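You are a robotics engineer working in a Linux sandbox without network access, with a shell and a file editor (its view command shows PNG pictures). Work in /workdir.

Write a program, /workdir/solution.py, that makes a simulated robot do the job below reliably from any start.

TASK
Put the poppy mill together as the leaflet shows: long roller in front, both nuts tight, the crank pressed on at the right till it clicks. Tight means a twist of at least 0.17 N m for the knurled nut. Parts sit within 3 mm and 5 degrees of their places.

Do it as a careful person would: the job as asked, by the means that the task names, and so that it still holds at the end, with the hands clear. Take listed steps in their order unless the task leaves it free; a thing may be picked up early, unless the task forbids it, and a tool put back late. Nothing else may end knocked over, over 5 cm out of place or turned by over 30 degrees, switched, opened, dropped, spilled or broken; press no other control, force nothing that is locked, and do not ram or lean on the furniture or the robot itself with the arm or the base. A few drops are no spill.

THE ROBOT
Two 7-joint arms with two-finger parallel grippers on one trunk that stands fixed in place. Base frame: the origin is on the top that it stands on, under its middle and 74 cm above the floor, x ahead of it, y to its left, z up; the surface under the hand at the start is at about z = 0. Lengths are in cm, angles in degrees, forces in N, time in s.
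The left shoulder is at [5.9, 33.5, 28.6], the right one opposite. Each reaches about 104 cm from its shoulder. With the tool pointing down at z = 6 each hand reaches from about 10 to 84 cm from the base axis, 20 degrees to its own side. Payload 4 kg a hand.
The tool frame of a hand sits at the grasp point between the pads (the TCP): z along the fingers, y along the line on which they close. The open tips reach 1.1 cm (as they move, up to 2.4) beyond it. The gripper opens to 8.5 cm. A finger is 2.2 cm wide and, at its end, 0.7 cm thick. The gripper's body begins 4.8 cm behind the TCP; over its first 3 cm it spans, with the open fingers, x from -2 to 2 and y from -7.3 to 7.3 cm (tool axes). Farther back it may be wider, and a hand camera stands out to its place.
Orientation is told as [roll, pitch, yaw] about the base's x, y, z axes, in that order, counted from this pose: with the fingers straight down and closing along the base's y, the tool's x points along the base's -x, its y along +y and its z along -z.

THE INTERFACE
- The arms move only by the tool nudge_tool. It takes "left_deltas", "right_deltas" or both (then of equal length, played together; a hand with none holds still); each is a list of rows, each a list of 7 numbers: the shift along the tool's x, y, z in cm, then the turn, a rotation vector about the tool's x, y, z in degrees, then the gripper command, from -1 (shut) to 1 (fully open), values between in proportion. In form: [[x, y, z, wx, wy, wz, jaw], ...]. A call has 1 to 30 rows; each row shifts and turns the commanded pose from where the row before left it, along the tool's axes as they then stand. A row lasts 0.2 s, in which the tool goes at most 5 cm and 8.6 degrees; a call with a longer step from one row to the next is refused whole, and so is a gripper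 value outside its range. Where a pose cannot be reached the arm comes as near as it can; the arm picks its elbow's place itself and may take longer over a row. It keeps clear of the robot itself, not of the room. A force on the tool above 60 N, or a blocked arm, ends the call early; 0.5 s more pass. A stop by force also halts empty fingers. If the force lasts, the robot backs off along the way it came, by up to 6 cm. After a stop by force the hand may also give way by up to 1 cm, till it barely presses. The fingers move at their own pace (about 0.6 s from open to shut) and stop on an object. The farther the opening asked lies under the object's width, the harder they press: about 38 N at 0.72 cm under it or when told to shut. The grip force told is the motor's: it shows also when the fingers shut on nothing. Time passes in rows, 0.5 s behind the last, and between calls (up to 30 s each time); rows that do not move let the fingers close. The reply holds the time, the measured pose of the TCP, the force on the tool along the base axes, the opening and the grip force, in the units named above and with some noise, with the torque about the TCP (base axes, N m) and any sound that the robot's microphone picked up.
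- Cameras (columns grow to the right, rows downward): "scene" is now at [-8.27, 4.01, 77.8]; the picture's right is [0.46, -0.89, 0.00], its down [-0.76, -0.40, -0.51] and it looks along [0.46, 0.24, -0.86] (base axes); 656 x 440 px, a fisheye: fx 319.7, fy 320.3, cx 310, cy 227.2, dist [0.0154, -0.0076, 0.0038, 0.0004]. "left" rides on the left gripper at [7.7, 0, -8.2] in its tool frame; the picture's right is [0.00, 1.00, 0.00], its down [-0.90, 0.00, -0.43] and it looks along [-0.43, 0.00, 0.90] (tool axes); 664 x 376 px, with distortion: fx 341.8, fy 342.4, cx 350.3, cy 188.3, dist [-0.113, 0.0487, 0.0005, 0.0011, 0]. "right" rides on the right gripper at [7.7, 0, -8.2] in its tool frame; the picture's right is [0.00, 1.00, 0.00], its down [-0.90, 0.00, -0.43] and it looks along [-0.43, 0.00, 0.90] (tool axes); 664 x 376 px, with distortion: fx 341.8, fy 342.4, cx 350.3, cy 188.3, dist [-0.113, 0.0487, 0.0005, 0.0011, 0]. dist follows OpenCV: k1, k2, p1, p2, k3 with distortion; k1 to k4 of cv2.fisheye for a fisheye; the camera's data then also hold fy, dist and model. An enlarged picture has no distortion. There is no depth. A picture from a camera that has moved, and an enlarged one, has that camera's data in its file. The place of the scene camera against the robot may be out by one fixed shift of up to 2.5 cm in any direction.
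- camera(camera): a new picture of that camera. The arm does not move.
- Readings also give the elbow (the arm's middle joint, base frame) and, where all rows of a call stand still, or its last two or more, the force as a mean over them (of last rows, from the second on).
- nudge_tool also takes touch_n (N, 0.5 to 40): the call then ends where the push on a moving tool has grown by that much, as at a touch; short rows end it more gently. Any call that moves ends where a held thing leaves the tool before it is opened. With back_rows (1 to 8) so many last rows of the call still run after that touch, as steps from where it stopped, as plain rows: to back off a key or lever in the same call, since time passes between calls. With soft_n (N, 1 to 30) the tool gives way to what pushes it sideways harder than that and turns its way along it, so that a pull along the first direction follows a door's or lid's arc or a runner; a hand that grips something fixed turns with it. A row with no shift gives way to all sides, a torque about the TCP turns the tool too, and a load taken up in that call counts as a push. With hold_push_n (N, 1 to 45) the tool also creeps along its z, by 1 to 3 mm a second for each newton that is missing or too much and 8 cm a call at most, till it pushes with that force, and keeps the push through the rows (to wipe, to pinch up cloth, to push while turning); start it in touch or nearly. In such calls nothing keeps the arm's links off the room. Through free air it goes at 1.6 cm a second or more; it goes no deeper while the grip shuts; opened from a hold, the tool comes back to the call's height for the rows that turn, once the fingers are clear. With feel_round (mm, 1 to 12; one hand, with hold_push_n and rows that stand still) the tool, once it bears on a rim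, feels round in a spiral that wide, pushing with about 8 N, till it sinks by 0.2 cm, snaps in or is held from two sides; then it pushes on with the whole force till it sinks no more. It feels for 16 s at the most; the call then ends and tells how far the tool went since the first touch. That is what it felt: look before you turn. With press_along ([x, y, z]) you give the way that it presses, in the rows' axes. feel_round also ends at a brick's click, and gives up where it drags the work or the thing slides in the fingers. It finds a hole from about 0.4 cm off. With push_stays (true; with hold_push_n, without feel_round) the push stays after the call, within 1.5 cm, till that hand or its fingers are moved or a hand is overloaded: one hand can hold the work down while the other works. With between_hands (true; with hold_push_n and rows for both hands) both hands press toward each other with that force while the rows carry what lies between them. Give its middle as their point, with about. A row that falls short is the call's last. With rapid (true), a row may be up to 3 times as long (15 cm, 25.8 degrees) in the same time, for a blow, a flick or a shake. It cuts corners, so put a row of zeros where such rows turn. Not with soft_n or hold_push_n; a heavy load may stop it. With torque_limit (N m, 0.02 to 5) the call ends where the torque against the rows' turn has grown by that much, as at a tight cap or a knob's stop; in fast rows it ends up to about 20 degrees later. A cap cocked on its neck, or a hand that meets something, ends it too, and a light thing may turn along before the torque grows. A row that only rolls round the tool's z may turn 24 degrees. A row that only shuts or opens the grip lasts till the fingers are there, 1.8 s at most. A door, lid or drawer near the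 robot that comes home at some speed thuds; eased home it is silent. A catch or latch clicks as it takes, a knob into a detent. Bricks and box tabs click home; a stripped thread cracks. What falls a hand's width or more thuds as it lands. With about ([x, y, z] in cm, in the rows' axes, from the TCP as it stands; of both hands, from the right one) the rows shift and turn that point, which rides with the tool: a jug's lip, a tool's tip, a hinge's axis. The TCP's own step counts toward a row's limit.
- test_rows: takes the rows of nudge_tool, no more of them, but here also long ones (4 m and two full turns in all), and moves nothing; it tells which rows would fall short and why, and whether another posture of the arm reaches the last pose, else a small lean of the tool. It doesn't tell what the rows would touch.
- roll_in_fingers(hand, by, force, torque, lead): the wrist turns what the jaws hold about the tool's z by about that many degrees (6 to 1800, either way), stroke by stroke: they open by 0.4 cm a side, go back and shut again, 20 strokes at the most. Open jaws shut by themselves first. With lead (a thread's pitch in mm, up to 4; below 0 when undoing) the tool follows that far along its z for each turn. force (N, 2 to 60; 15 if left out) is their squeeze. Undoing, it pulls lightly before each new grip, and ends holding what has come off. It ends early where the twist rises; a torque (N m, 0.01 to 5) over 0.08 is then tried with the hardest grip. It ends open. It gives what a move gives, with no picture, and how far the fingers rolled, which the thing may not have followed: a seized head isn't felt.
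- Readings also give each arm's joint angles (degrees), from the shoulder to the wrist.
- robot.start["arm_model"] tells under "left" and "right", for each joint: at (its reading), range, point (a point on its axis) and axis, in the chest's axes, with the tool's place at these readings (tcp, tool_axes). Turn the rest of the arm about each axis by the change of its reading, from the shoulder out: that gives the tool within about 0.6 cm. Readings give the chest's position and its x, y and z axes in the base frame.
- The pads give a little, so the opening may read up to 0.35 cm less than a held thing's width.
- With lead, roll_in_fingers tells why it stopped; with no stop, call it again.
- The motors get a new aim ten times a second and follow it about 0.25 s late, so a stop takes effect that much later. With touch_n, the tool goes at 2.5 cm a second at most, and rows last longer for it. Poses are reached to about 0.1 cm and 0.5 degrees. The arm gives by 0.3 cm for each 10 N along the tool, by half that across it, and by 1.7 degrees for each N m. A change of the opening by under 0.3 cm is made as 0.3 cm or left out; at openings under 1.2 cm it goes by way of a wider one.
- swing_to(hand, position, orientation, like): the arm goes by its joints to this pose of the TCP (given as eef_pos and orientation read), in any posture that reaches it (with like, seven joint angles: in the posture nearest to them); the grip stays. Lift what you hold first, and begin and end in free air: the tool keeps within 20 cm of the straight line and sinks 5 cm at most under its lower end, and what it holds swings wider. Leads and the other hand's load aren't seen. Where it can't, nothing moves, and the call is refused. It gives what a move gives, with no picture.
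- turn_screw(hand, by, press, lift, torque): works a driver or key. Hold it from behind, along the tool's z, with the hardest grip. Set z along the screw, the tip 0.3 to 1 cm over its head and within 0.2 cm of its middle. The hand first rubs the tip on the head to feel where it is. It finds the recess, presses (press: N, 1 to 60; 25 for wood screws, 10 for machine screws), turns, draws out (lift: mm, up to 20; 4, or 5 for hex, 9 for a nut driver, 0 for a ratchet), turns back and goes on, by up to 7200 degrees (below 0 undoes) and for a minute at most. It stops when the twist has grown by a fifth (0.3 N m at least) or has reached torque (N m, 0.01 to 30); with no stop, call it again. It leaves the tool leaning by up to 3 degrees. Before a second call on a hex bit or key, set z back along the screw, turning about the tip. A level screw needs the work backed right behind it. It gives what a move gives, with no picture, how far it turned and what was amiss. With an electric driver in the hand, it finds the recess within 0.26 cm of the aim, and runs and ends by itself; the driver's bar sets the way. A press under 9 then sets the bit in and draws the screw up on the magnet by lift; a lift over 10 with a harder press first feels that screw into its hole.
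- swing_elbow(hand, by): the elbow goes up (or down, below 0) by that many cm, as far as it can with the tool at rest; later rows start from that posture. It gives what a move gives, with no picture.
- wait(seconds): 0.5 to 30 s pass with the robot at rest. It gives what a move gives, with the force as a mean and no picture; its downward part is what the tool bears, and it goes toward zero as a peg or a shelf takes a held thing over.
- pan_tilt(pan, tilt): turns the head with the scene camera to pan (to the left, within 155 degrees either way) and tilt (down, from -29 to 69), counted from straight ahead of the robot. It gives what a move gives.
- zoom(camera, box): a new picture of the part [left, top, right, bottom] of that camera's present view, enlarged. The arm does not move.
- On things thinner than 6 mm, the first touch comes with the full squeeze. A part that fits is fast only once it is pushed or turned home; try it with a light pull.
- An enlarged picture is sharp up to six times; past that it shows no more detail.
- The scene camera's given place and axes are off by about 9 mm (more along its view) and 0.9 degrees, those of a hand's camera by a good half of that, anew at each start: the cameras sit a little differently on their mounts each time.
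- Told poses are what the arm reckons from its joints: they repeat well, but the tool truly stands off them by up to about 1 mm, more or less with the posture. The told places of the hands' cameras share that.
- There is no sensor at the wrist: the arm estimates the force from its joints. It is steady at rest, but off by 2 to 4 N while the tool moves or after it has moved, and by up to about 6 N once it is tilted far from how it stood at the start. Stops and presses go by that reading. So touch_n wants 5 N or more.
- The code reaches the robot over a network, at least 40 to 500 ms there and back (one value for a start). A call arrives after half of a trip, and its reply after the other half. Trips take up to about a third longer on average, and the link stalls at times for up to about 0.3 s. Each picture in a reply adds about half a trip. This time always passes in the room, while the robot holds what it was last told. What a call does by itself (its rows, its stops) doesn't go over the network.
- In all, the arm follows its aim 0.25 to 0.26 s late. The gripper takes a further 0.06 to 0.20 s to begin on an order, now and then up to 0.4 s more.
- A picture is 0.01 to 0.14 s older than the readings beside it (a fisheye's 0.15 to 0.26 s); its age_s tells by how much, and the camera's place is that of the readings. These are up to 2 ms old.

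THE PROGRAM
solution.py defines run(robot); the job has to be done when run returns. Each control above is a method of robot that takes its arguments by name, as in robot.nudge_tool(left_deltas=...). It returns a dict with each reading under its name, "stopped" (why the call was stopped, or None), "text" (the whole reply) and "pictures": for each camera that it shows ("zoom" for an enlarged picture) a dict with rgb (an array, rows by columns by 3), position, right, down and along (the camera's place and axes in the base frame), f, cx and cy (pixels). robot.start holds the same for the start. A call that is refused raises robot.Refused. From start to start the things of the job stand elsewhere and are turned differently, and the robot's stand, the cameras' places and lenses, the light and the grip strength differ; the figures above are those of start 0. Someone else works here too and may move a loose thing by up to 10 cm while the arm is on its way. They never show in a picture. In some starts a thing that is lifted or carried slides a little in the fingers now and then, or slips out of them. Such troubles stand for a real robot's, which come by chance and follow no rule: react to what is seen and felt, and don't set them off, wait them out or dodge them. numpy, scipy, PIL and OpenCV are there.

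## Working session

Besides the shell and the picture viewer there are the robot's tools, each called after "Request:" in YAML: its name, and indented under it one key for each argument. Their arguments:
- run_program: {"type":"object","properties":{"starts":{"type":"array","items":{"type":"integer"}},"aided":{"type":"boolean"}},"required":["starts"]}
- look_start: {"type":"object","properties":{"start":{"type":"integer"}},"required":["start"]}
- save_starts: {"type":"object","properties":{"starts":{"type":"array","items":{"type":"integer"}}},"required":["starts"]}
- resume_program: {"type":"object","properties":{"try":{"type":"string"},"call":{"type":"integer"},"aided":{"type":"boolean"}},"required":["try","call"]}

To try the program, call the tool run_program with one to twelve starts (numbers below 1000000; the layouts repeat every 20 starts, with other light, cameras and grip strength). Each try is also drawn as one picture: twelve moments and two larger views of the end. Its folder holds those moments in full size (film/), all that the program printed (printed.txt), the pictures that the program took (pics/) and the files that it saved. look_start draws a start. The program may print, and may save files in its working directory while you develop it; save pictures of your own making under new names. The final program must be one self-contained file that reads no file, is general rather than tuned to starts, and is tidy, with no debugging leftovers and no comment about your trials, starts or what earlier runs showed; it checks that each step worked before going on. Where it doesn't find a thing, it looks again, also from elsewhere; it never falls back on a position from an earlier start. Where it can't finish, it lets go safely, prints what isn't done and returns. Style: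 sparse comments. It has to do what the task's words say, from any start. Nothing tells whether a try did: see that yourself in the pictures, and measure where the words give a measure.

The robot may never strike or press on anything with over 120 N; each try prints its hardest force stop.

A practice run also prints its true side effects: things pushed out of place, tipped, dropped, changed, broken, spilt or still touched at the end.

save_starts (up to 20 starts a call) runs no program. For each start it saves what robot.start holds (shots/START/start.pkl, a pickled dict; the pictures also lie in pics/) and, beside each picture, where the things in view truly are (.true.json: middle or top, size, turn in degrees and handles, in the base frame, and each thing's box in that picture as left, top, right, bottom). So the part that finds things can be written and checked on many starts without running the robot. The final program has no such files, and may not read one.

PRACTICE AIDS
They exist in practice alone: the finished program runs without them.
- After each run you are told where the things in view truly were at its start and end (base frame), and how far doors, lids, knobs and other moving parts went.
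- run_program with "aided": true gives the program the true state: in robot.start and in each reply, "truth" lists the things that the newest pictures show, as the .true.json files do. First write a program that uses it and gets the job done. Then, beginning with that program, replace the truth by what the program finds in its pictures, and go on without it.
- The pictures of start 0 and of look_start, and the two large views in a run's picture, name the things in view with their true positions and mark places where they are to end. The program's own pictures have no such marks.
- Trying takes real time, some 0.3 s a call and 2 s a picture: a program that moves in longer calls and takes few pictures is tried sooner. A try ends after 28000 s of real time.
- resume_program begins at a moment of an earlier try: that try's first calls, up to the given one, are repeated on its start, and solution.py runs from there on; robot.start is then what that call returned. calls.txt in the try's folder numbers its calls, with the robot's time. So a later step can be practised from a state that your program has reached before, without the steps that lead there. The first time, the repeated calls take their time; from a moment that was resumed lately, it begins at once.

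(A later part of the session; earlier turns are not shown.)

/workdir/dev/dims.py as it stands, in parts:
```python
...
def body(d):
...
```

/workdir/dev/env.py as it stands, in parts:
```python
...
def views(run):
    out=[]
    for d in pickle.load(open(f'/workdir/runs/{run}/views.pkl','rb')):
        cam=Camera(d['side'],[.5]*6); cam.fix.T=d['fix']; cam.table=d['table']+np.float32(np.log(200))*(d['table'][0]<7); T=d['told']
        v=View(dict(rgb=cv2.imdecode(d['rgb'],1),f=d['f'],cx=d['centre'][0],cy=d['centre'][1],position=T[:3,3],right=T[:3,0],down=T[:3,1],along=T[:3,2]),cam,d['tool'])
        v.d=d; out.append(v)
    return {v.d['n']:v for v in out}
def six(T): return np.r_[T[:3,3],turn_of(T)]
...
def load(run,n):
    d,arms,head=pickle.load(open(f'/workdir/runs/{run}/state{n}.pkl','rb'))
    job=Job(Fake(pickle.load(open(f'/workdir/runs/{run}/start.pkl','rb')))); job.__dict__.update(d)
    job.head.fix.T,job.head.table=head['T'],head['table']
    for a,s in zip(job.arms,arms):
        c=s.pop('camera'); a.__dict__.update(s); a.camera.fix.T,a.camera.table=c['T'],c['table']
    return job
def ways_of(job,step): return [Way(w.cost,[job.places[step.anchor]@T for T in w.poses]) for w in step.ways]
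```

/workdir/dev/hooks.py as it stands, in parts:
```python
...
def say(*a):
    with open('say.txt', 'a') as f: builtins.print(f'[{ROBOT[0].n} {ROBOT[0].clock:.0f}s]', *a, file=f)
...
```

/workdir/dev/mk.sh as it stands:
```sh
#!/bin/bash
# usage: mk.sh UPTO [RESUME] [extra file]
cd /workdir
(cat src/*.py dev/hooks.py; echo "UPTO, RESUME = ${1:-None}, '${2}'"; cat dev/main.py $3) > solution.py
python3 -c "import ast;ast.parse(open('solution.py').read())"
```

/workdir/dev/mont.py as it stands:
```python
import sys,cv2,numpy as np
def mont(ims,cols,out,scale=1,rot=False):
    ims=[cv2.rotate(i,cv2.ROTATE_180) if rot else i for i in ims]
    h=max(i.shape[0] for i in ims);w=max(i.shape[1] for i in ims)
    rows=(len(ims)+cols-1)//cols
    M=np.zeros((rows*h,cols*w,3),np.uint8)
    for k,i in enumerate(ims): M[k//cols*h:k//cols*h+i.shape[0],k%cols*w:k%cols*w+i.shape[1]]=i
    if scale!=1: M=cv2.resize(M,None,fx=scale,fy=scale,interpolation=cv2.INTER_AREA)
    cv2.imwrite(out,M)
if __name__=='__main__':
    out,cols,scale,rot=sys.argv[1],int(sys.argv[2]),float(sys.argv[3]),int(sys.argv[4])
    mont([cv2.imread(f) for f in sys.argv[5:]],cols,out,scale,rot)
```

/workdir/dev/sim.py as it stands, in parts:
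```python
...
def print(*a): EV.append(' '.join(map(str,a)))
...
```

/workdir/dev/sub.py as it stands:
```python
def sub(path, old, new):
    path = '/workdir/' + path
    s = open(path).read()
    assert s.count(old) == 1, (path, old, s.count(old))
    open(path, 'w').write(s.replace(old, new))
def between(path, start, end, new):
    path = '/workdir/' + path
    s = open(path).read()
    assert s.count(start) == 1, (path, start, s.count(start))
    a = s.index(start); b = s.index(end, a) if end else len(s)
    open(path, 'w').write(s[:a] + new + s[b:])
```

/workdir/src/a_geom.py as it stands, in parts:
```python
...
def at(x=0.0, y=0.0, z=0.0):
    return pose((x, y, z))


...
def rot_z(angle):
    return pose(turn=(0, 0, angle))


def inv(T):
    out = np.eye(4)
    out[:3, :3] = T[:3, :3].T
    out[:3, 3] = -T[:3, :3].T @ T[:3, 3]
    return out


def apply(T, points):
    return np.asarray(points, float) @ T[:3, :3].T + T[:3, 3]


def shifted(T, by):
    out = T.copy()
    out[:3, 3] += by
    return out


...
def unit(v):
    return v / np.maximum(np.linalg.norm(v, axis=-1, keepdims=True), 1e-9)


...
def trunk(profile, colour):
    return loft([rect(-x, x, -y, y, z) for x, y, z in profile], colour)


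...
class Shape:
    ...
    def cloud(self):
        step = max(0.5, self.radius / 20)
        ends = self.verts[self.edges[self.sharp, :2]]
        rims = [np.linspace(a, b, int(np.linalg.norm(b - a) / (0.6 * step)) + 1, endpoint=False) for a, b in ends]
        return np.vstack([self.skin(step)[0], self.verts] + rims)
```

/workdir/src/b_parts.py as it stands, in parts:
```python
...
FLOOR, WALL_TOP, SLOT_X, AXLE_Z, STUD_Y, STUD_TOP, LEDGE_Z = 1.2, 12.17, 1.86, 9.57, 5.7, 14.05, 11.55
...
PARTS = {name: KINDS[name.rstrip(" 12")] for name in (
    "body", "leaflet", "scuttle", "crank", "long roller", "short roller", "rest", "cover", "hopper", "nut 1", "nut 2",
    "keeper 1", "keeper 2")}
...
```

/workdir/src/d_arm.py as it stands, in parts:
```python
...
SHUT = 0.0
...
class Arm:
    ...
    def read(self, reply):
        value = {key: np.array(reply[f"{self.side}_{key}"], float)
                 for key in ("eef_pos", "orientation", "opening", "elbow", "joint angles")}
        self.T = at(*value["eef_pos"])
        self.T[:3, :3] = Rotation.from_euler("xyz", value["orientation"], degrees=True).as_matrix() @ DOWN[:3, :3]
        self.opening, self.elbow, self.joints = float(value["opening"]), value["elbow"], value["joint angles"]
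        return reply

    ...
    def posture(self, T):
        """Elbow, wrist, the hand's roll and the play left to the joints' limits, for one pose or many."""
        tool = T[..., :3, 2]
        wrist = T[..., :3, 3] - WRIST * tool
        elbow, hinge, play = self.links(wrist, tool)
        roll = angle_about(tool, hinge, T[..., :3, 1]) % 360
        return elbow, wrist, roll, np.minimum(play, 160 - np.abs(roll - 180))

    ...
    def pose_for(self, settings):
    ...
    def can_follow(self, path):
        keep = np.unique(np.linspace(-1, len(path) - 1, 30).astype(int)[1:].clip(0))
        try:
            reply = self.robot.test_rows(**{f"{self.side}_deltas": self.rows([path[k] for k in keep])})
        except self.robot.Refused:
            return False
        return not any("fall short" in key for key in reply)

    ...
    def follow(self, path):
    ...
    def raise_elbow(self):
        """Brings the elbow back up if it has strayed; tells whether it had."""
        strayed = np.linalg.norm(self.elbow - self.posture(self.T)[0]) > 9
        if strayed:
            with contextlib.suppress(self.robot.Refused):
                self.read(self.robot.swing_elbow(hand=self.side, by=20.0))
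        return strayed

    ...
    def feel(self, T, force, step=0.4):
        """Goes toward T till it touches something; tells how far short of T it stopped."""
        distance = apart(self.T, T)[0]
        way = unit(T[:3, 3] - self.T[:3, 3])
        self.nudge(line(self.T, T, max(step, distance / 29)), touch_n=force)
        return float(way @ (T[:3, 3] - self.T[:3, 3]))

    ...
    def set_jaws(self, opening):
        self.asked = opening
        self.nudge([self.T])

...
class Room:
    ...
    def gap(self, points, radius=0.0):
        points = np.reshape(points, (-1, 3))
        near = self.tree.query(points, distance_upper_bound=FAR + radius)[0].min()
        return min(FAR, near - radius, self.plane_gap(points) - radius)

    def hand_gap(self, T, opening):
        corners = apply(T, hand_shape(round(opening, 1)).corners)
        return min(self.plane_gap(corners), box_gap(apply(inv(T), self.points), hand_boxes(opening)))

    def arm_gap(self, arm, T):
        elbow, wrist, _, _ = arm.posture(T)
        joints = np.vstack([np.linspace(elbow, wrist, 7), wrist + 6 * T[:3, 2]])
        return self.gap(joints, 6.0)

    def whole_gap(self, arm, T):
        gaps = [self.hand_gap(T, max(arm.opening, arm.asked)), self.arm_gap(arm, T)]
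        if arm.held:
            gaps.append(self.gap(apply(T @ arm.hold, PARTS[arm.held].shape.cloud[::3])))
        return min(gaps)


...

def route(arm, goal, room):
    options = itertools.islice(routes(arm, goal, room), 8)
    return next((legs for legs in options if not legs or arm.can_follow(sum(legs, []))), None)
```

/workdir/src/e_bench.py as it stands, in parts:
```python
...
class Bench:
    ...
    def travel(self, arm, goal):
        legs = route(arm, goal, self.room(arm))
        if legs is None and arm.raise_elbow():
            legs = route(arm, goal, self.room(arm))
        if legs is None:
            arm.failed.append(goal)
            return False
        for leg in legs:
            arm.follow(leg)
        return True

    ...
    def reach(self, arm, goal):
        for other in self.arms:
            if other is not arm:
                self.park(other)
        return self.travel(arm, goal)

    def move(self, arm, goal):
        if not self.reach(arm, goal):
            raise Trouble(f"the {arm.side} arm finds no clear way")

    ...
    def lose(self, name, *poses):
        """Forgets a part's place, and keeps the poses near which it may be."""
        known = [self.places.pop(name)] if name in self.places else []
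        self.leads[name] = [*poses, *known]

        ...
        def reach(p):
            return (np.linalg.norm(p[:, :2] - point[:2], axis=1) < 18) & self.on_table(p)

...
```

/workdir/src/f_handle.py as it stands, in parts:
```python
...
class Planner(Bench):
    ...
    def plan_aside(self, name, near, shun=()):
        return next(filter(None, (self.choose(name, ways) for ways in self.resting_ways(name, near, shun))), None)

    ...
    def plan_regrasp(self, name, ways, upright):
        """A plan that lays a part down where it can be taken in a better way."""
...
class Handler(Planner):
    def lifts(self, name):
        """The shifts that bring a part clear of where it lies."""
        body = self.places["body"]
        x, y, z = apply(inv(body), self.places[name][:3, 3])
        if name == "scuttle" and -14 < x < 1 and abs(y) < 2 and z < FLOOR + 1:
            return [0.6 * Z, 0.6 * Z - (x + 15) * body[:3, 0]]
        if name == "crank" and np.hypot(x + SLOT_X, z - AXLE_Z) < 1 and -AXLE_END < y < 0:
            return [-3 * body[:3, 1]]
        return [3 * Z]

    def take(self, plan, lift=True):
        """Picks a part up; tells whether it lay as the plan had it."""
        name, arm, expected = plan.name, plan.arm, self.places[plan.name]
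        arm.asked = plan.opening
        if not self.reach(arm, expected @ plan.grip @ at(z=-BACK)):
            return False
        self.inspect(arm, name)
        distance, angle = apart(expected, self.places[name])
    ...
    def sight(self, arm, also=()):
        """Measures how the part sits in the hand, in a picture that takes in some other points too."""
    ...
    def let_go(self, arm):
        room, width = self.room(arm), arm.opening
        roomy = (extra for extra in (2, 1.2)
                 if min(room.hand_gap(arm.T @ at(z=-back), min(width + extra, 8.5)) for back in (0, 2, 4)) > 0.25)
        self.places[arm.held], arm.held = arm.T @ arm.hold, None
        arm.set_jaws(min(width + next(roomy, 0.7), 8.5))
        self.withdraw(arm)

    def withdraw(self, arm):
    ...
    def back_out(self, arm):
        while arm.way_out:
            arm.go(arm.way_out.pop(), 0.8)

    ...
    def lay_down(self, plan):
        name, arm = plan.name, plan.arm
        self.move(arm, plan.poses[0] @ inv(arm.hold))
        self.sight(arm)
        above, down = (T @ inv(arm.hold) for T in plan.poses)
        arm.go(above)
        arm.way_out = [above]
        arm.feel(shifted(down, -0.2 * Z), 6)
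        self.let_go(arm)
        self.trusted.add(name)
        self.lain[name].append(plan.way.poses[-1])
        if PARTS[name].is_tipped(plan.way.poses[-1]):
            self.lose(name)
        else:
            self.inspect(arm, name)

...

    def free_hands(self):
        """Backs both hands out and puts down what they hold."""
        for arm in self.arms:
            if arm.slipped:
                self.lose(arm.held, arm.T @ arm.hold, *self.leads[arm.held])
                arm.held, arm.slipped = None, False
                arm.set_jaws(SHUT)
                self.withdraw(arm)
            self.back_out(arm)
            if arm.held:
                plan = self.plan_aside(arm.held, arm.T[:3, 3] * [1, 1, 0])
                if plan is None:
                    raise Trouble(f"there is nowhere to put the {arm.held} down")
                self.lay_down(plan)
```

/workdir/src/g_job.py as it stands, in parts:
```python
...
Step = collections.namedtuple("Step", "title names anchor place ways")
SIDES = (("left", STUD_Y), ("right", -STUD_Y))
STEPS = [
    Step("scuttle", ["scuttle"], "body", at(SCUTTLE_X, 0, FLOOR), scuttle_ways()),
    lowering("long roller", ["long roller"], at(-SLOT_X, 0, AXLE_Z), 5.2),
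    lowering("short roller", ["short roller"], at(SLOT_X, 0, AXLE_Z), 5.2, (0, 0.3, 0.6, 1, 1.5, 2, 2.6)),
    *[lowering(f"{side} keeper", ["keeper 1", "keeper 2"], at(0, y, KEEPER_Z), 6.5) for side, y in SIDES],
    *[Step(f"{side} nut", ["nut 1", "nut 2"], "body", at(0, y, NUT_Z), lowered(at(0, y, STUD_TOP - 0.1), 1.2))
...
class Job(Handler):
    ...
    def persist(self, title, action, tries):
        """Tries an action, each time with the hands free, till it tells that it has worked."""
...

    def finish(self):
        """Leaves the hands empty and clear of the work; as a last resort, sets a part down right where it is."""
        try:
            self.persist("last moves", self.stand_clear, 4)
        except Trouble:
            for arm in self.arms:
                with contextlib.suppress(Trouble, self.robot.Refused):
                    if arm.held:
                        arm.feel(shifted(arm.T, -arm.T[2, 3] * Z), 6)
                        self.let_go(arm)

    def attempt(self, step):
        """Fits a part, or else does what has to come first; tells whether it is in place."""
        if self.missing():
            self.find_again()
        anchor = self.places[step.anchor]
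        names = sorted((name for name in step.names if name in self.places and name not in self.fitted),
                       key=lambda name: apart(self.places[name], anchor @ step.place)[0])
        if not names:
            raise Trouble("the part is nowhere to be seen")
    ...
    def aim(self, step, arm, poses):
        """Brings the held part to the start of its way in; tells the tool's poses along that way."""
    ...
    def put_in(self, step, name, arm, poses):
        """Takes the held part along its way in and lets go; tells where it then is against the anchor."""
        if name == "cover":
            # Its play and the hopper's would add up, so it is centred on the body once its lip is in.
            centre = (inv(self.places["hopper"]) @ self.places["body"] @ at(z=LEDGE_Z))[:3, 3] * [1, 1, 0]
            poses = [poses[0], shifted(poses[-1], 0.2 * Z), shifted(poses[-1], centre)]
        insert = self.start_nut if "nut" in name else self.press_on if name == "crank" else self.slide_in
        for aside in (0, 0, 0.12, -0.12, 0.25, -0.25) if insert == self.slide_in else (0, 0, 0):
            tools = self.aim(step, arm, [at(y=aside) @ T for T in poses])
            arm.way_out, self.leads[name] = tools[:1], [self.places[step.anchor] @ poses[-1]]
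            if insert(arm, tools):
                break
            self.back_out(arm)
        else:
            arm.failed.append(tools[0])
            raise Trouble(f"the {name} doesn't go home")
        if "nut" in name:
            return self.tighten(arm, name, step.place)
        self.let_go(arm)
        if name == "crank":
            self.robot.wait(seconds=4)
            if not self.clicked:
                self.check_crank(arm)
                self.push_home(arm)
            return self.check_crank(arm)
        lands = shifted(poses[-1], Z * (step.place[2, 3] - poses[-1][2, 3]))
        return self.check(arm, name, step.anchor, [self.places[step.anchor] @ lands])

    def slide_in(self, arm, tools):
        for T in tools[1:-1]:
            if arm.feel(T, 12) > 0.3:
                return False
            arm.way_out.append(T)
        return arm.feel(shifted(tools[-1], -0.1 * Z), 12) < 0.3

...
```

View /workdir/runs/041_start515/film.png

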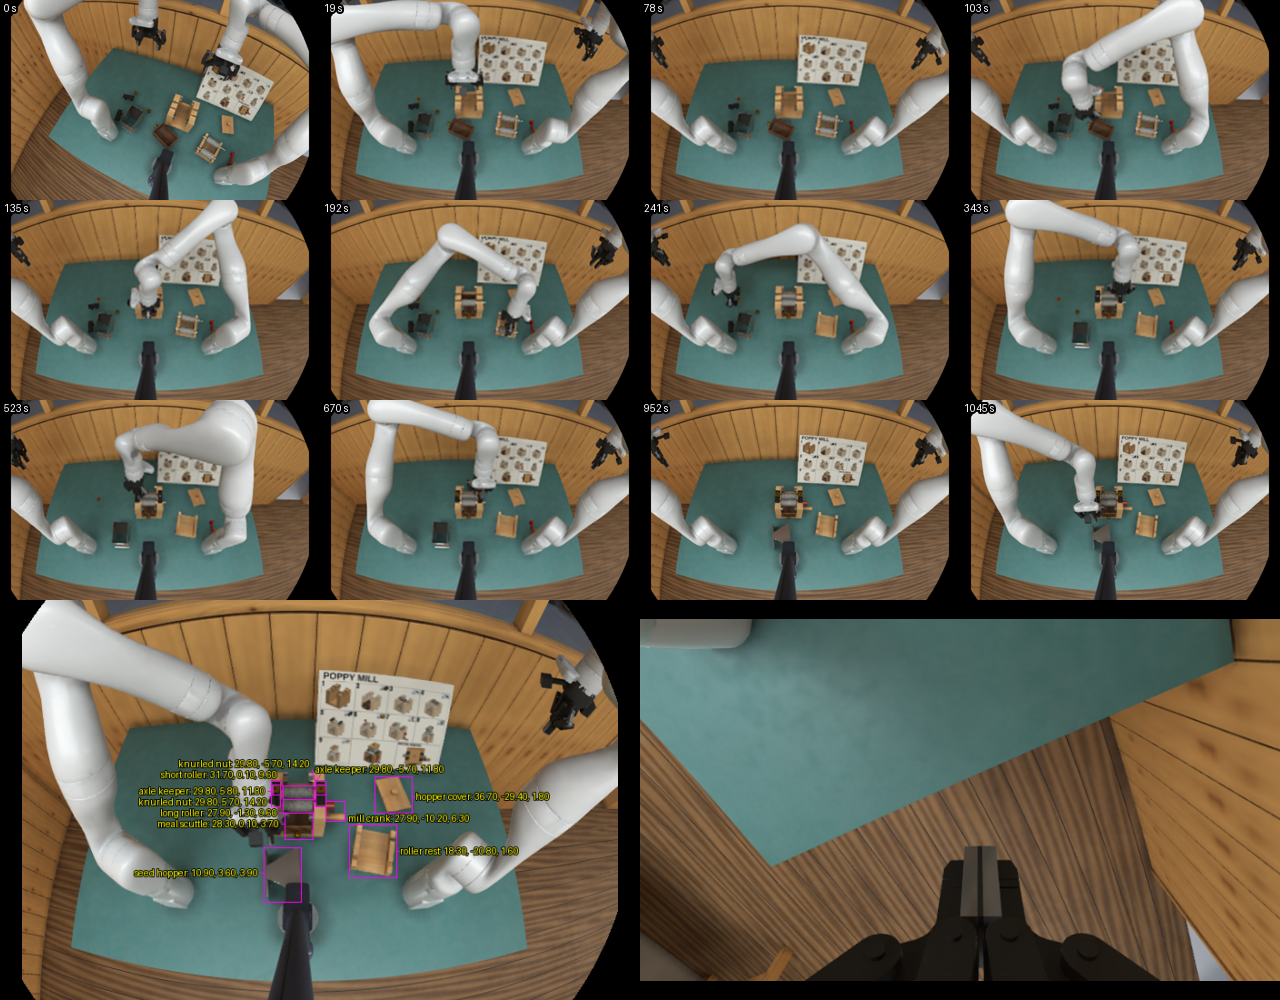

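```bash
cd /workdir; export OMP_NUM_THREADS=1 OPENBLAS_NUM_THREADS=1; for n in 317 319 351 352; do awk -v n=$n '$0 ~ "^--- "n" " {p=1; print; next} /^--- / {p=0} p' runs/041_start515/log.txt | grep -E "^---|_(eef|ft|orient|opening)|stopped|heard" | cut -c1-200; done; ls runs/041_start515/state*; sed -n 316,320p runs/041_start515/calls.txt | cut -c1-600
```

```text
--- 317 nudge_tool {}
left_eef_pos: [32.85, 59.73, 41.38]
left_orientation: [-0.3, -0.2, 142.9]
left_ft_force: [1.4, -1.7, 0.4]
left_opening: 3.71
right_eef_pos: [12.02, 14.08, 10.61]
right_orientation: [-0.1, 0.0, -179.7]
right_ft_force: [-1.2, -3.9, -2.7]
right_opening: 7.77
--- 319 nudge_tool {}
left_eef_pos: [32.85, 59.73, 41.39]
left_orientation: [-0.3, -0.2, 142.9]
left_ft_force: [1.4, -1.8, 0.5]
left_opening: 3.71
right_eef_pos: [12.05, 14.08, 22.4]
right_orientation: [-0.1, 0.1, -179.8]
right_ft_force: [-0.8, -4.1, 0.7]
right_opening: 2.09
stopped in row 5 (right hand): the held thing left the tool; the commanded pose is now the measured one
--- 351 nudge_tool {}
left_eef_pos: [15.77, 8.08, 10.99]
left_orientation: [0.3, 15.2, 5.3]
left_ft_force: [-1.5, -2.3, -1.2]
left_opening: 0.49
right_eef_pos: [32.78, -59.94, 41.11]
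right_orientation: [0.0, 0.2, -115.1]
right_ft_force: [-0.4, -2.8, -0.9]
right_opening: 0.0
--- 352 swing_elbow {'hand': 'left', 'by': 20.0}
left_eef_pos: [15.78, 8.09, 10.94]
left_orientation: [0.3, 15.2, 5.3]
left_ft_force: [-1.1, -2.3, -2.1]
left_opening: 0.49
right_eef_pos: [32.78, -59.95, 41.11]
right_orientation: [0.0, 0.2, -115.1]
right_ft_force: [-0.6, -2.8, -0.9]
right_opening: 0.0
runs/041_start515/state118.pkl
runs/041_start515/state144.pkl
runs/041_start515/state160.pkl
runs/041_start515/state181.pkl
runs/041_start515/state199.pkl
runs/041_start515/state243.pkl
runs/041_start515/state280.pkl
runs/041_start515/state307.pkl
runs/041_start515/state321.pkl
runs/041_start515/state355.pkl
runs/041_start515/state50.pkl
runs/041_start515/state74.pkl
runs/041_start515/state97.pkl
316 934.6 s nudge_tool
317 936.1 s nudge_tool
318 936.4 s test_rows
319 938.1 s nudge_tool
320 938.9 s nudge_tool
```

```bash
cd /workdir; export OMP_NUM_THREADS=1 OPENBLAS_NUM_THREADS=1; cat > dev/m2.py <<'E'
exec(open('/workdir/dev/env.py').read())
job=load('041_start515',321)
V=views('041_start515'); job.places=dict(V[346].d['places'])
step=STEPS[8]; ways=ways_of(job,step); name='hopper'
plan=job.plan_regrasp(name,ways,False); arm=plan.arm
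print(six(job.places[name]),plan.cost)
arm.T=shifted(job.places[name]@plan.grip,3*Z); arm.held,arm.hold=name,inv(plan.grip); arm.opening=arm.asked=0.49; job.lose(name)
job.arms[1].T=job.arms[1].pose_for([np.radians(-45),38,72,*-Z,180]); job.arms[1].elbow=job.arms[1].posture(job.arms[1].T)[0]
room=job.room(arm)
for z in range(-3,30,2):
    T=shifted(arm.T,z*Z); print(z,np.round([room.hand_gap(T,.49),room.arm_gap(arm,T),room.gap(apply(T@arm.hold,PARTS[name].shape.cloud[::3])),arm.posture(T)[3]],2))
E
python3 dev/m2.py; cat dev/sim2.py; cat dev/sim.py
```

```text
[10.83  7.87  3.84 89.94  3.96  3.96] 40.90066216753758
-3 [ 1.39  3.   -0.04 17.66]
-1 [ 3.    3.    0.24 19.84]
1 [ 3.    3.    0.14 22.12]
3 [ 3.    3.    0.18 24.69]
5 [ 3.    3.    0.24 23.81]
7 [ 3.    3.    0.26 16.53]
9 [3.   3.   1.09 9.96]
11 [3.   3.   3.   4.07]
13 [ 3.    3.    3.   -1.13]
15 [ 3.    3.    3.   -5.67]
17 [ 3.    3.    3.   -9.56]
19 [  3.     3.     3.   -12.83]
21 [  3.    3.    3.  -15.5]
23 [  3.     3.     3.   -17.59]
25 [  3.     3.     3.   -19.12]
27 [  3.     3.     3.   -20.11]
29 [  3.     3.     3.   -20.57]
exec(open('/workdir/dev/sim.py').read())
import signal
# one part dropped in a random lie at a random spot
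class TO(Exception): pass
def alarm(*a): raise TO
signal.signal(signal.SIGALRM,alarm)
def case(seed):
    rng=np.random.default_rng(seed); k=int(rng.integers(1,20)); i=int(rng.integers(10))
    job=layout(k)
    for step in STEPS[:i]:
        name=[n for n in step.names if n not in job.fitted][0]
        job.places[name]=job.places[step.anchor]@(step.place); job.fitted.append(name)
    step=STEPS[i]; names=[n for n in step.names if n not in job.fitted]; name=names[0]; kind=PARTS[name]
    for n in names[1:]: job.fitted.append(n); job.places[n]=job.places['body']@STEPS[i+1].place
    a,b=middle_of(name,job.places[name]),job.places['body'][:3,3]
    room=Room(job.things(name),job.walls); LI=[L for L in kind.on_table if not any(L is t for t in kind.tipped)]; li=int(rng.integers(len(LI)))
    while True:
        p=(a+(b-a)*rng.random()+rng.normal(0,7,3))*[1,1,0]
        T=at(*p)@rot_z(rng.uniform(0,360))@LI[li]
        if job.inside(p[None])[0]>4 and room.gap(apply(T,kind.shape.cloud))>.4 and np.linalg.norm(p-b)>8: break
    job.places[name]=T; job.handled.add(name)
    return job,step,name,k,li,p
if __name__=='__main__' and sys.argv[0].endswith('sim2.py'):
  for seed in (range(int(sys.argv[1]),int(sys.argv[2])) if len(sys.argv)==3 else map(int,sys.argv[1].split(','))):
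    job,step,name,k,li,p=case(seed); EV.clear(); t=time.time(); ok=False; signal.alarm(150)
    try:
        for _ in range(7):
            try:
                job.free_hands()
                if ok:=job.attempt(step): break
            except Trouble as e:
                print('!',e)
                if 'neither' in str(e): break
    except TO: print('TIMEOUT')
    signal.alarm(0)
    builtins.print(seed,'OK ' if ok else 'BAD','L',k,name,'lie',li,p[:2].round(),f'{time.time()-t:.0f}s',' | '.join(EV),flush=True)
exec(open('/workdir/dev/env.py').read())
import os,builtins
STATES={0:('018_start0',141),1:('020_start1',54),2:('020_start2',47),3:('020_start3',47),4:('020_start4',46),5:('020_start5',49)}
for run in glob.glob('/workdir/runs/02[45]_*'):
    STATES[int(run.split('start')[-1])]=(os.path.basename(run),max(int(f.split('state')[-1][:-4]) for f in glob.glob(run+'/state*.pkl')))
EV=[]
def print(*a): EV.append(' '.join(map(str,a)))
def nudge(self,path,**o):
    self.parked=False; self.T=path[-1]; self.elbow=self.posture(self.T)[0]
    if not self.held: self.opening=self.asked if self.asked>0 else getattr(self,'_w',0)
    return {'stopped':None,'heard':'click'}
Arm.nudge=nudge
def feel(self,T,force=8.,step=.4):
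    self.nudge([T]); return .6 if (force,step)==(6,.1) else 0.
Arm.feel=feel
Arm.straighten=lambda s:None
Arm.can_follow=lambda s,path: s.posture(np.array(path))[3].min()>min(-3,s.posture(s.T)[3]-2)
Fake.wait=lambda s,**k:None
class Sim(Job):
    drop=None
    def inspect(s,arm,name): pass
    def take(s,plan,lift=True):
        name=plan.name; plan.arm._w=plan.width; r=Job.take(s,plan,lift)
        if not r: print('untaken',name,plan.arm.side)
        elif s.drop and s.drop(s,name,plan.arm): plan.arm.slipped=True; raise Trouble('drop')
        return r
    def sight(s,arm,also=()): pass
    def start_nut(s,arm,tools): arm.nudge([tools[-1]]); return True
    def locate(s,arm,view,anchor): return s.places[anchor]
    def check(s,arm,name,anchor,poses):
        s.places[name]=poses[len(poses)//2]; return inv(s.places[anchor])@s.places[name]
    def tighten(s,arm,name,place):
        s.places[name]=s.places['body']@place; arm.held=None; arm.opening=arm.asked=3.3; s.withdraw(arm); return place
    def find_again(s):
        for arm in s.arms: s.park(arm)
        for n in s.missing():
            T=s.places[n]=s.truth.get(n,s.leads[n][-1])
            if n=='cover' and T[2,2]>0: s.places[n]=at(*T[:2,3])@rot_z(yaw(T))
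    def make_way(s,name,*a):
        t=time.time(); Job.make_way(s,name,*a); print(f'{time.time()-t:.0f}s')
    def lay_down(s,plan):
        name=plan.name; print('lay',name[:3],np.round(plan.poses[-1][:2,3]),[k for k,L in enumerate(PARTS[name].on_table) if np.allclose(L[2],plan.way.poses[-1][2])]); Job.lay_down(s,plan)
def layout(k):
    job=load(*STATES[k]); job.__class__=Sim; job.truth={}
    if not hasattr(job,'random'): job.random=np.random.default_rng(0)
    job.trunk=Shape(POST+[s for arm in job.arms for s in column(*arm.shoulder[:2])])
    for arm in job.arms: arm.failed=[]
    if k==6: job.places['keeper 2']=pose((48.3,-6.2,0),(0,0,84))
    if k==17: job.places['keeper 2']=pose((31.8,25.3,0),(0,0,9))
    return job
def play(job,first=0,last=None):
    try:
        for step in STEPS[len(job.fitted):last]: job.fit(step)
        return True
    except Trouble as e: print('FAILED',e); return False
if __name__=='__main__' and sys.argv[0].endswith('sim.py'):
  for k in map(int,sys.argv[1:]):
    job=layout(k); t=time.time(); EV.clear(); ok=play(job)
    builtins.print(k,ok,f'{time.time()-t:.0f}s',' | '.join(EV),flush=True)
```

```bash
cd /workdir; export OMP_NUM_THREADS=1 OPENBLAS_NUM_THREADS=1; cat > dev/m3.py <<'E'
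exec(open('/workdir/dev/env.py').read())
import re
for d in sorted(glob.glob('/workdir/runs/0[34]*')):
    run=d.split('/')[-1]
    if int(run[:3])<33: continue
    try: s=open(d+'/say.txt').read(); V=views(run)
    except Exception as e: continue
    if 'STEP hopper' not in s: continue
    seg=s.split('STEP hopper')[1].split('STEP cover')[0]
    ns=[int(n) for n in re.findall(r'\[(\d+) \d+s\]   sight hold',seg)]
    shorts=re.findall(r'feel short (\S+) err (\[.*?\])',seg)
    holds=re.findall(r'sight hold (.*)',seg)
    if not ns: continue
    v=V[ns[0]]; B=v.d['places']['body']; t=inv(B)@v.tool
    chk=re.findall(r'CHECK hopper (.*)',seg)
    print(run[4:],v.d['side'][0],'toolx',t[:3,0].round(1),'w',round(v.d['opening'],1),'short',[x[0] for x in shorts[1:4]],'err',shorts[1][1] if len(shorts)>1 else '','turn',holds[1].split('] [')[1] if len(holds)>1 else '', 'chk', chk[-1][:13] if chk else '')
E
python3 dev/m3.py
```

```text
start300 l toolx [-1.  0. -0.] w 7.8 short ['0.1'] err [ 0.02 -0.04 -0.1   0.19  0.18 -0.07] turn  chk [  -0.04   -0
start301 l toolx [ 1.  0. -0.] w 7.8 short ['0.9', '0.13'] err [-0.   -0.05 -0.9  -0.09  0.04  0.04] turn  0.18 -1.58 -0.03] chk [  -0.07   -0
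start302 r toolx [ 1. -0.  0.] w 7.8 short ['0.11'] err [-0.02 -0.03 -0.11  0.1   0.14 -0.09] turn  chk [-0.05 -0.05 
start303 r toolx [ 1.  0. -0.] w 7.8 short ['0.13'] err [ 0.05  0.03 -0.13 -0.11 -0.04 -0.25] turn  chk [-0.09 -0.02 
start304 r toolx [ 1.  0. -0.] w 7.8 short ['0.11'] err [ 0.02 -0.04 -0.11  0.11 -0.08  0.3 ] turn  chk [  0.01   0.0
start305 r toolx [ 1.  0. -0.] w 7.8 short ['-0.05', '0.69', '0.15'] err [-0.01 -0.07  0.06 -0.03 -0.03 -0.05] turn  0.06 -0.32  0.03] chk [ -0.06   0.0
start306 l toolx [ 1.  0. -0.] w 7.8 short ['0.1'] err [ 0.05 -0.06 -0.1   0.28 -0.28  0.11] turn  chk [ 0.09  0.01 
start307 l toolx [1. 0. 0.] w 7.8 short ['0.89', '0.1'] err [ 0.06  0.04 -0.89 -0.12  0.25 -0.21] turn -0.07  0.85 -0.06] chk [   0.02    0
start308 r toolx [-0.3  0.  -1. ] w 0.5 short ['0.07', '0.01', '0.23'] err [-0.04 -0.01 -0.07  0.07  0.18  0.32] turn  0.53 -3.5   0.13] chk [-0.07 -0.06 
start309 r toolx [ 1. -0. -0.] w 7.8 short ['0.11'] err [-0.08 -0.01 -0.11 -0.03 -0.32 -0.21] turn  chk [-0.05  0.08 
start310 l toolx [ 1. -0. -0.] w 7.8 short ['0.13'] err [ 0.05 -0.02 -0.13 -0.17 -0.2  -0.02] turn  chk [   0.02    0
start311 r toolx [1. 0. 0.] w 7.8 short ['0.18'] err [ 0.08  0.03 -0.18 -0.06 -0.08  0.02] turn  chk [-0.09 -0.09 
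start312 l toolx [1. 0. 0.] w 7.8 short ['0.11'] err [ 0.12  0.05 -0.11  0.11 -0.01  0.15] turn  chk [ 0.04 -0.08 
start313 l toolx [ 1.  0. -0.] w 7.8 short ['0.08'] err [ 0.04  0.   -0.08  0.13  0.11 -0.03] turn  chk [-0.08 -0.02 
start307 l toolx [ 1.  0. -0.] w 7.8 short ['0.11'] err [-0.06  0.04 -0.11 -0.13 -0.26 -0.03] turn  chk [   0.01    0
start315 r toolx [ 1.  0. -0.] w 7.8 short ['0.73', '0.66', '0.1'] err [ 0.06  0.07 -0.73  0.11  0.04  0.16] turn 0.02 3.63 0.07] chk [ 0.03  0.03 
start316 r toolx [ 1. -0. -0.] w 7.8 short ['0.15'] err [ 0.08 -0.09 -0.15  0.29 -0.   -0.17] turn  chk [  -0.01    0
start317 l toolx [ 1. -0. -0.] w 7.8 short ['0.14'] err [-0.01  0.06 -0.14 -0.09 -0.19 -0.18] turn  chk [-0.01 -0.1  
start318 l toolx [ 1. -0. -0.] w 7.8 short ['0.14'] err [-0.04  0.07 -0.14 -0.18 -0.18 -0.14] turn  chk [-0.08 -0.07 
start319 r toolx [ 1.  0. -0.] w 7.8 short ['0.16'] err [ 0.01 -0.02 -0.16  0.14 -0.05 -0.17] turn  chk [ -0.03   0. 
start407 r toolx [ 1.  0. -0.] w 7.8 short ['0.14'] err [ 0.09  0.04 -0.15  0.14 -0.16 -0.29] turn  chk [   0.03   -0
start400 l toolx [ 1.  0. -0.] w 7.8 short ['0.72', '0.14'] err [ 0.05 -0.01 -0.72  0.09  0.04  0.28] turn  0.02 -0.21  0.02] chk [  -0.06    0
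start401 r toolx [ 1.  0. -0.] w 7.8 short ['0.17'] err [ 0.1  -0.14 -0.17  0.16  0.07  0.13] turn  chk [  0.01   0.1
start402 r toolx [ 1. -0.  0.] w 7.8 short ['0.13'] err [ 0.03  0.04 -0.13 -0.03 -0.26 -0.04] turn  chk [ 0.04 -0.07 
start403 r toolx [ 1.  0. -0.] w 7.8 short ['0.1'] err [ 0.07 -0.04 -0.1  -0.    0.04 -0.36] turn  chk [-0.05  0.03 
start404 r toolx [ 1. -0. -0.] w 7.8 short ['0.11'] err [ 0.03 -0.02 -0.11  0.17 -0.15 -0.05] turn  chk [   0.03   -0
start405 r toolx [ 1.  0. -0.] w 7.8 short ['0.16'] err [ 0.06  0.02 -0.16 -0.11 -0.17 -0.03] turn  chk [   0.01    0
start406 l toolx [1. 0. 0.] w 7.8 short ['0.69', '0.13'] err [ 0.04  0.03 -0.69 -0.14 -0.06 -0.25] turn  0.   -0.09  0.02] chk [ 0.    0.   
start408 l toolx [ 1. -0.  0.] w 7.8 short ['1.0', '0.11'] err [ 0.01  0.04 -1.    0.12 -0.02  0.17] turn  0.04  0.28 -0.04] chk [  0.09  -0.0
start409 r toolx [ 1. -0. -0.] w 7.8 short ['0.09', '0.11'] err [-0.04 -0.06 -0.09  0.    0.17  0.1 ] turn  chk [-0.07 -0.02 
start410 r toolx [ 1. -0.  0.] w 7.8 short ['-0.03', '0.17'] err [ 0.06  0.01  0.03  0.17  0.06 -0.11] turn  chk [-0.03  0.07 
start411 r toolx [ 1. -0.  0.] w 7.8 short ['0.69', '0.17'] err [-0.06 -0.07 -0.7   0.24 -0.15 -0.03] turn  0.05 -0.1  -0.02] chk [ 0.07  0.04 
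start412 l toolx [ 1. -0.  0.] w 7.8 short ['0.17'] err [-0.   -0.01 -0.17 -0.31 -0.17  0.06] turn  chk [-0.   -0.04 
start413 l toolx [ 1. -0. -0.] w 7.7 short ['0.13'] err [-0.01 -0.07 -0.13 -0.03  0.05  0.12] turn  chk [-0.05  0.12 
start414 r toolx [ 1.  0. -0.] w 7.8 short ['0.48', '0.09'] err [ 0.05 -0.   -0.48 -0.15  0.03 -0.03] turn  0.1  -0.21  0.11] chk [  -0.03    0
start415 r toolx [ 1.  0. -0.] w 7.8 short ['0.89', '0.18'] err [-0.01  0.05 -0.89  0.31 -0.77 -0.4 ] turn -0.03 -1.24  0.03] chk [ 0.02  0.08 
start416 r toolx [ 1. -0. -0.] w 7.8 short ['0.15'] err [-0.   -0.13 -0.15  0.08  0.02 -0.12] turn  chk [   0.01    0
start417 l toolx [ 1. -0. -0.] w 7.8 short ['0.09'] err [ 0.01 -0.02 -0.09 -0.1  -0.1   0.12] turn  chk [ -0.1    0.0
start418 l toolx [ 1.  0. -0.] w 7.8 short ['0.12'] err [ 0.07  0.01 -0.13  0.24 -0.13 -0.04] turn  chk [-0.04 -0.08 
start419 r toolx [1. 0. 0.] w 7.8 short ['0.15'] err [ 0.05 -0.07 -0.15  0.12 -0.17 -0.12] turn  chk [ 0.    0.03 
start507 l toolx [ 1. -0.  0.] w 7.8 short ['0.11'] err [ 0.12  0.05 -0.11 -0.2  -0.1  -0.15] turn  chk [   0.02   -0
start513 l toolx [ 1. -0. -0.] w 7.8 short ['0.14'] err [-0.09  0.03 -0.14  0.01 -0.01 -0.02] turn  chk [-0.1  -0.03 
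start500 l toolx [1. 0. 0.] w 7.8 short ['0.52', '0.64', '0.51'] err [ 0.07  0.02 -0.52 -0.27  0.43  0.27] turn 0.11 3.85 0.  ] chk [-0.02  0.02 
start501 l toolx [ 1. -0. -0.] w 7.8 short ['0.9', '0.15'] err [ 0.08  0.08 -0.91  0.02  0.58 -0.49] turn  0.02  0.3  -0.03] chk [   0.08   -0
start502 r toolx [ 1. -0.  0.] w 7.8 short ['0.64', '0.12'] err [ 0.04 -0.01 -0.64 -0.21 -0.2  -0.11] turn -0.04 -0.09  0.03] chk [-0.01 -0.04 
start503 r toolx [1. 0. 0.] w 7.8 short ['0.89', '0.17'] err [ 0.02 -0.09 -0.89  0.33 -0.26 -0.4 ] turn  0.11 -1.6  -0.05] chk [ -0.04   0.0
start504 r toolx [ 1. -0. -0.] w 7.8 short ['0.19'] err [-0.01  0.   -0.19 -0.11 -0.21 -0.3 ] turn  chk [   0.04    0
start505 r toolx [1. 0. 0.] w 7.8 short ['0.11'] err [ 0.02 -0.13 -0.11  0.06 -0.26 -0.13] turn  chk [   0.02    0
```

```bash
cd /workdir; export OMP_NUM_THREADS=1 OPENBLAS_NUM_THREADS=1; python3 - <<'E'
exec(open('dev/sub.py').read())
sub('src/g_job.py', '''            if arm.feel(T, 12) > 0.3:
                return False
            arm.way_out.append(T)
        return arm.feel(shifted(tools[-1], -0.1 * Z), 12) < 0.3''', '''            if arm.feel(T, 12, 0.15) > 0.3:
                return False
            arm.way_out.append(T)
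        return arm.feel(shifted(tools[-1], -0.1 * Z), 12, 0.15) < 0.3''')
sub('src/g_job.py', '''        for aside in (0, 0, 0.12, -0.12, 0.25, -0.25) if insert == self.slide_in else (0, 0, 0):
            tools = self.aim(step, arm, [at(y=aside) @ T for T in poses])''', '''        for aside in ASIDES if insert == self.slide_in else [(0, 0)] * 3:
            tools = self.aim(step, arm, [at(*aside) @ T for T in poses])''')
sub('src/g_job.py', '''SIDES = (("left", STUD_Y), ("right", -STUD_Y))
''', '''SIDES = (("left", STUD_Y), ("right", -STUD_Y))
ASIDES = ((0, 0), (0, 0), (0, 0.11), (0, -0.11), (0.11, 0), (-0.11, 0), (0.06, 0.22), (-0.06, -0.22))
''')
sub('src/d_arm.py', '''def route(arm, goal, room):''', '''def escape(arm, room):
    """Small shifts that take a cramped hand to where there is more room."""
    path = [arm.T]
    for _ in range(8):
        steps = [shifted(path[-1], 1.5 * unit(np.array(way))) for way in itertools.product((0, 1, -1), (0, 1, -1), (0, 1))]
        best = max(steps, key=lambda T: min(room.whole_gap(arm, T), arm.posture(T)[3] / 3))
        if best is steps[0]:
            break
        path.append(best)
    return path[1:]


def route(arm, goal, room):''')
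sub('src/e_bench.py', '''        legs = route(arm, goal, self.room(arm))
        if legs is None and arm.raise_elbow():
            legs = route(arm, goal, self.room(arm))
''', '''        room = self.room(arm)
        legs = route(arm, goal, room)
        if legs is None and (way := escape(arm, room)) and arm.can_follow(way):
            arm.follow(way)
            legs = route(arm, goal, room)
        if legs is None and arm.raise_elbow():
            legs = route(arm, goal, room)
''')
E
cat >> dev/m2.py <<'E'
w=escape(arm,room); print([ (T[:3,3].round(1), round(room.whole_gap(arm,T),2)) for T in w])
arm.T=w[-1]; t=time.time(); l=route(arm,plan.poses[0]@plan.grip,room); print(l and [len(x) for x in l], time.time()-t)
E
python3 dev/m2.py | tail -2; dev/mk.sh None 041_start515/state321.pkl
```

```text
[(array([15. ,  9. , 11.9]), np.float64(0.37)), (array([15. , 10. , 12.9]), np.float64(0.41)), (array([14.1, 10.9, 13.8]), np.float64(0.66))]
None 1.5600759983062744
```

```bash
cd /workdir; export OMP_NUM_THREADS=1 OPENBLAS_NUM_THREADS=1; cat >> dev/m2.py <<'E'
for way in itertools.product((0, 1, -1), (0, 1, -1), (0, 1)):
    T=shifted(arm.T,1.5*unit(np.array(way))); print(way,np.round([room.hand_gap(T,.49),room.arm_gap(arm,T),room.gap(apply(T@arm.hold,PARTS[name].shape.cloud[::3])),arm.posture(T)[3]],2))
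P=apply(arm.T@arm.hold,PARTS[name].shape.cloud); print(P.min(0),P.max(0)); d,k=room.tree.query(P); print(P[d.argmin()],room.points[k[d.argmin()]])
E
python3 dev/m2.py | tail -20
```

```text
(0, 0, 0) [ 3.    3.    0.66 15.74]
(0, 0, 1) [ 3.    3.    0.46 15.74]
(0, 1, 0) [ 3.    3.    0.61 12.67]
(0, 1, 1) [ 3.    3.    0.49 14.87]
(0, -1, 0) [ 3.    3.    0.23 18.93]
(0, -1, 1) [ 3.    3.    0.48 19.55]
(1, 0, 0) [ 3.    3.    0.14 18.18]
(1, 0, 1) [ 3.    3.    0.37 19.02]
(1, 1, 0) [ 3.    3.    0.37 15.3 ]
(1, 1, 1) [ 3.    3.    0.17 16.68]
(1, -1, 0) [ 3.    3.    0.46 19.65]
(1, -1, 1) [ 3.    3.    0.54 20.19]
(-1, 0, 0) [ 3.    3.    0.21 13.46]
(-1, 0, 1) [ 3.    3.    0.11 15.59]
(-1, 1, 0) [ 3.    3.    0.14 11.89]
(-1, 1, 1) [ 3.    3.    0.17 13.94]
(-1, -1, 0) [ 3.    3.    0.15 16.4 ]
(-1, -1, 1) [ 3.    3.    0.1  17.56]
[3.18 1.75 5.75] [15.41 11.18 13.51]
[ 4.18  2.8  10.53] [ 3.75  2.9  10.34]
```

```bash
cd /workdir; export OMP_NUM_THREADS=1 OPENBLAS_NUM_THREADS=1; cp /tmp/src_bak_039/e_bench.py src/e_bench.py; python3 - <<'E'
exec(open('dev/sub.py').read())
between('src/d_arm.py', 'def escape(arm, room):', 'def route(arm, goal, room):', '')
sub('src/f_handle.py', '''            return [-3 * body[:3, 1]]
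        return [3 * Z]
''', '''            return [-3 * body[:3, 1]]
        cloud, room = apply(self.places[name], PARTS[name].shape.cloud), self.room(None, name)
        roof = cKDTree(self.trunk.cloud[self.trunk.cloud[:, 2] < 12, :2])
        if roof.query(cloud[:, :2])[0].min() < 0.6:
            for length, turn in itertools.product(range(2, 12, 2), range(0, 360, 30)):
                aside = apply(rot_z(turn), (length, 0, 0))
                if roof.query((cloud + aside)[:, :2])[0].min() > 1.5 and room.gap(cloud + aside + 1.5 * Z) > 1:
                    return [0.5 * Z, 0.5 * Z + aside, 3 * Z + aside]
        return [3 * Z]
''')
sub('src/f_handle.py', '''        self.move(arm, plan.poses[0] @ inv(arm.hold))
        self.sight(arm)
        above''', '''        self.move(arm, plan.poses[0] @ inv(arm.hold))
        with contextlib.suppress(Trouble):
            self.sight(arm)
        above''')
between('src/f_handle.py', '''    def free_hands(self):''', None, '''    def put_away(self, arm):
        """Lays what a hand holds on a free spot, or else sets it down right where it is."""
        name = arm.held
        for _ in range(4):
            plan = self.plan_aside(name, arm.T[:3, 3] * [1, 1, 0])
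            if plan and self.reach(arm, plan.poses[0] @ inv(arm.hold)):
                return self.lay_down(plan)
        arm.feel(shifted(arm.T, -arm.T[2, 3] * Z), 6)
        arm.failed.append(arm.T)
        self.let_go(arm)
        self.lose(name)

    def free_hands(self):
        """Backs both hands out and puts down what they hold."""
        for arm in self.arms:
            if arm.slipped:
                self.lose(arm.held, arm.T @ arm.hold, *self.leads[arm.held])
                arm.held, arm.slipped = None, False
                arm.set_jaws(SHUT)
                self.withdraw(arm)
            self.back_out(arm)
            if arm.held:
                self.put_away(arm)
''')
between('src/g_job.py', '''    def finish(self):''', '''    def attempt(self, step):''', '''    def finish(self):
        """Leaves the hands empty and clear of the work."""
        with contextlib.suppress(Trouble):
            self.persist("last moves", self.stand_clear, 6)

''')
E
dev/mk.sh None 041_start515/state321.pkl
```

```text
(no output)
```

Request:
resume_program:
  try: "041_start515"
  call: 321

```text
start 515: the program ran to its end; ended at 1200 s after 132 calls; force stops 0; side effects: none; picture: runs/042_start515/film.png
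truly, at the start (base frame, cm): meal scuttle middle [16.0, 5.2, 2.5], turned 155.0 degrees; long roller middle [21.5, -23.0, 2.8], turned -13.0 degrees; short roller middle [14.8, -20.0, 2.8], turned -13.0 degrees; axle keeper middle [29.4, 33.1, 1.6], turned -170.0 degrees; axle keeper middle [16.4, 32.9, 1.6], turned 100.0 degrees; seed hopper middle [16.8, 23.6, 4.3], turned 81.0 degrees; hopper cover middle [36.7, -29.4, 1.8], turned -77.0 degrees; knurled nut middle [26.4, 18.3, 0.8], turned 179.0 degrees; knurled nut middle [34.8, 31.2, 0.8], turned 47.0 degrees; mill crank middle [16.6, -36.3, 2.9], turned 178.0 degrees; leaflet middle [56.4, -26.6, 13.3], turned -92.0 degrees; roller rest middle [18.3, -20.8, 1.6], turned -103.0 degrees
truly, at the end (base frame, cm): meal scuttle middle [28.3, 0.1, 3.7], turned -90.0 degrees; long roller middle [27.9, -1.3, 9.6], turned 0.0 degrees; short roller middle [31.7, 0.1, 9.6], turned 180.0 degrees; axle keeper middle [29.8, 5.8, 11.8], turned 90.0 degrees; axle keeper middle [29.8, -5.7, 11.8], turned -90.0 degrees; seed hopper middle [29.8, -0.1, 15.9], turned -90.0 degrees; hopper cover middle [29.9, 0.0, 21.2], turned -90.0 degrees; knurled nut middle [29.8, 5.7, 14.2], turned 160.0 degrees; knurled nut middle [29.8, -5.7, 14.2], turned -12.0 degrees; mill crank middle [27.9, -10.2, 6.3], turned 179.0 degrees
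[353] LAY hopper [50. 42.] [1]
[364] hopper: the hopper isn't where it was
[419] caught hopper
[451] END
```

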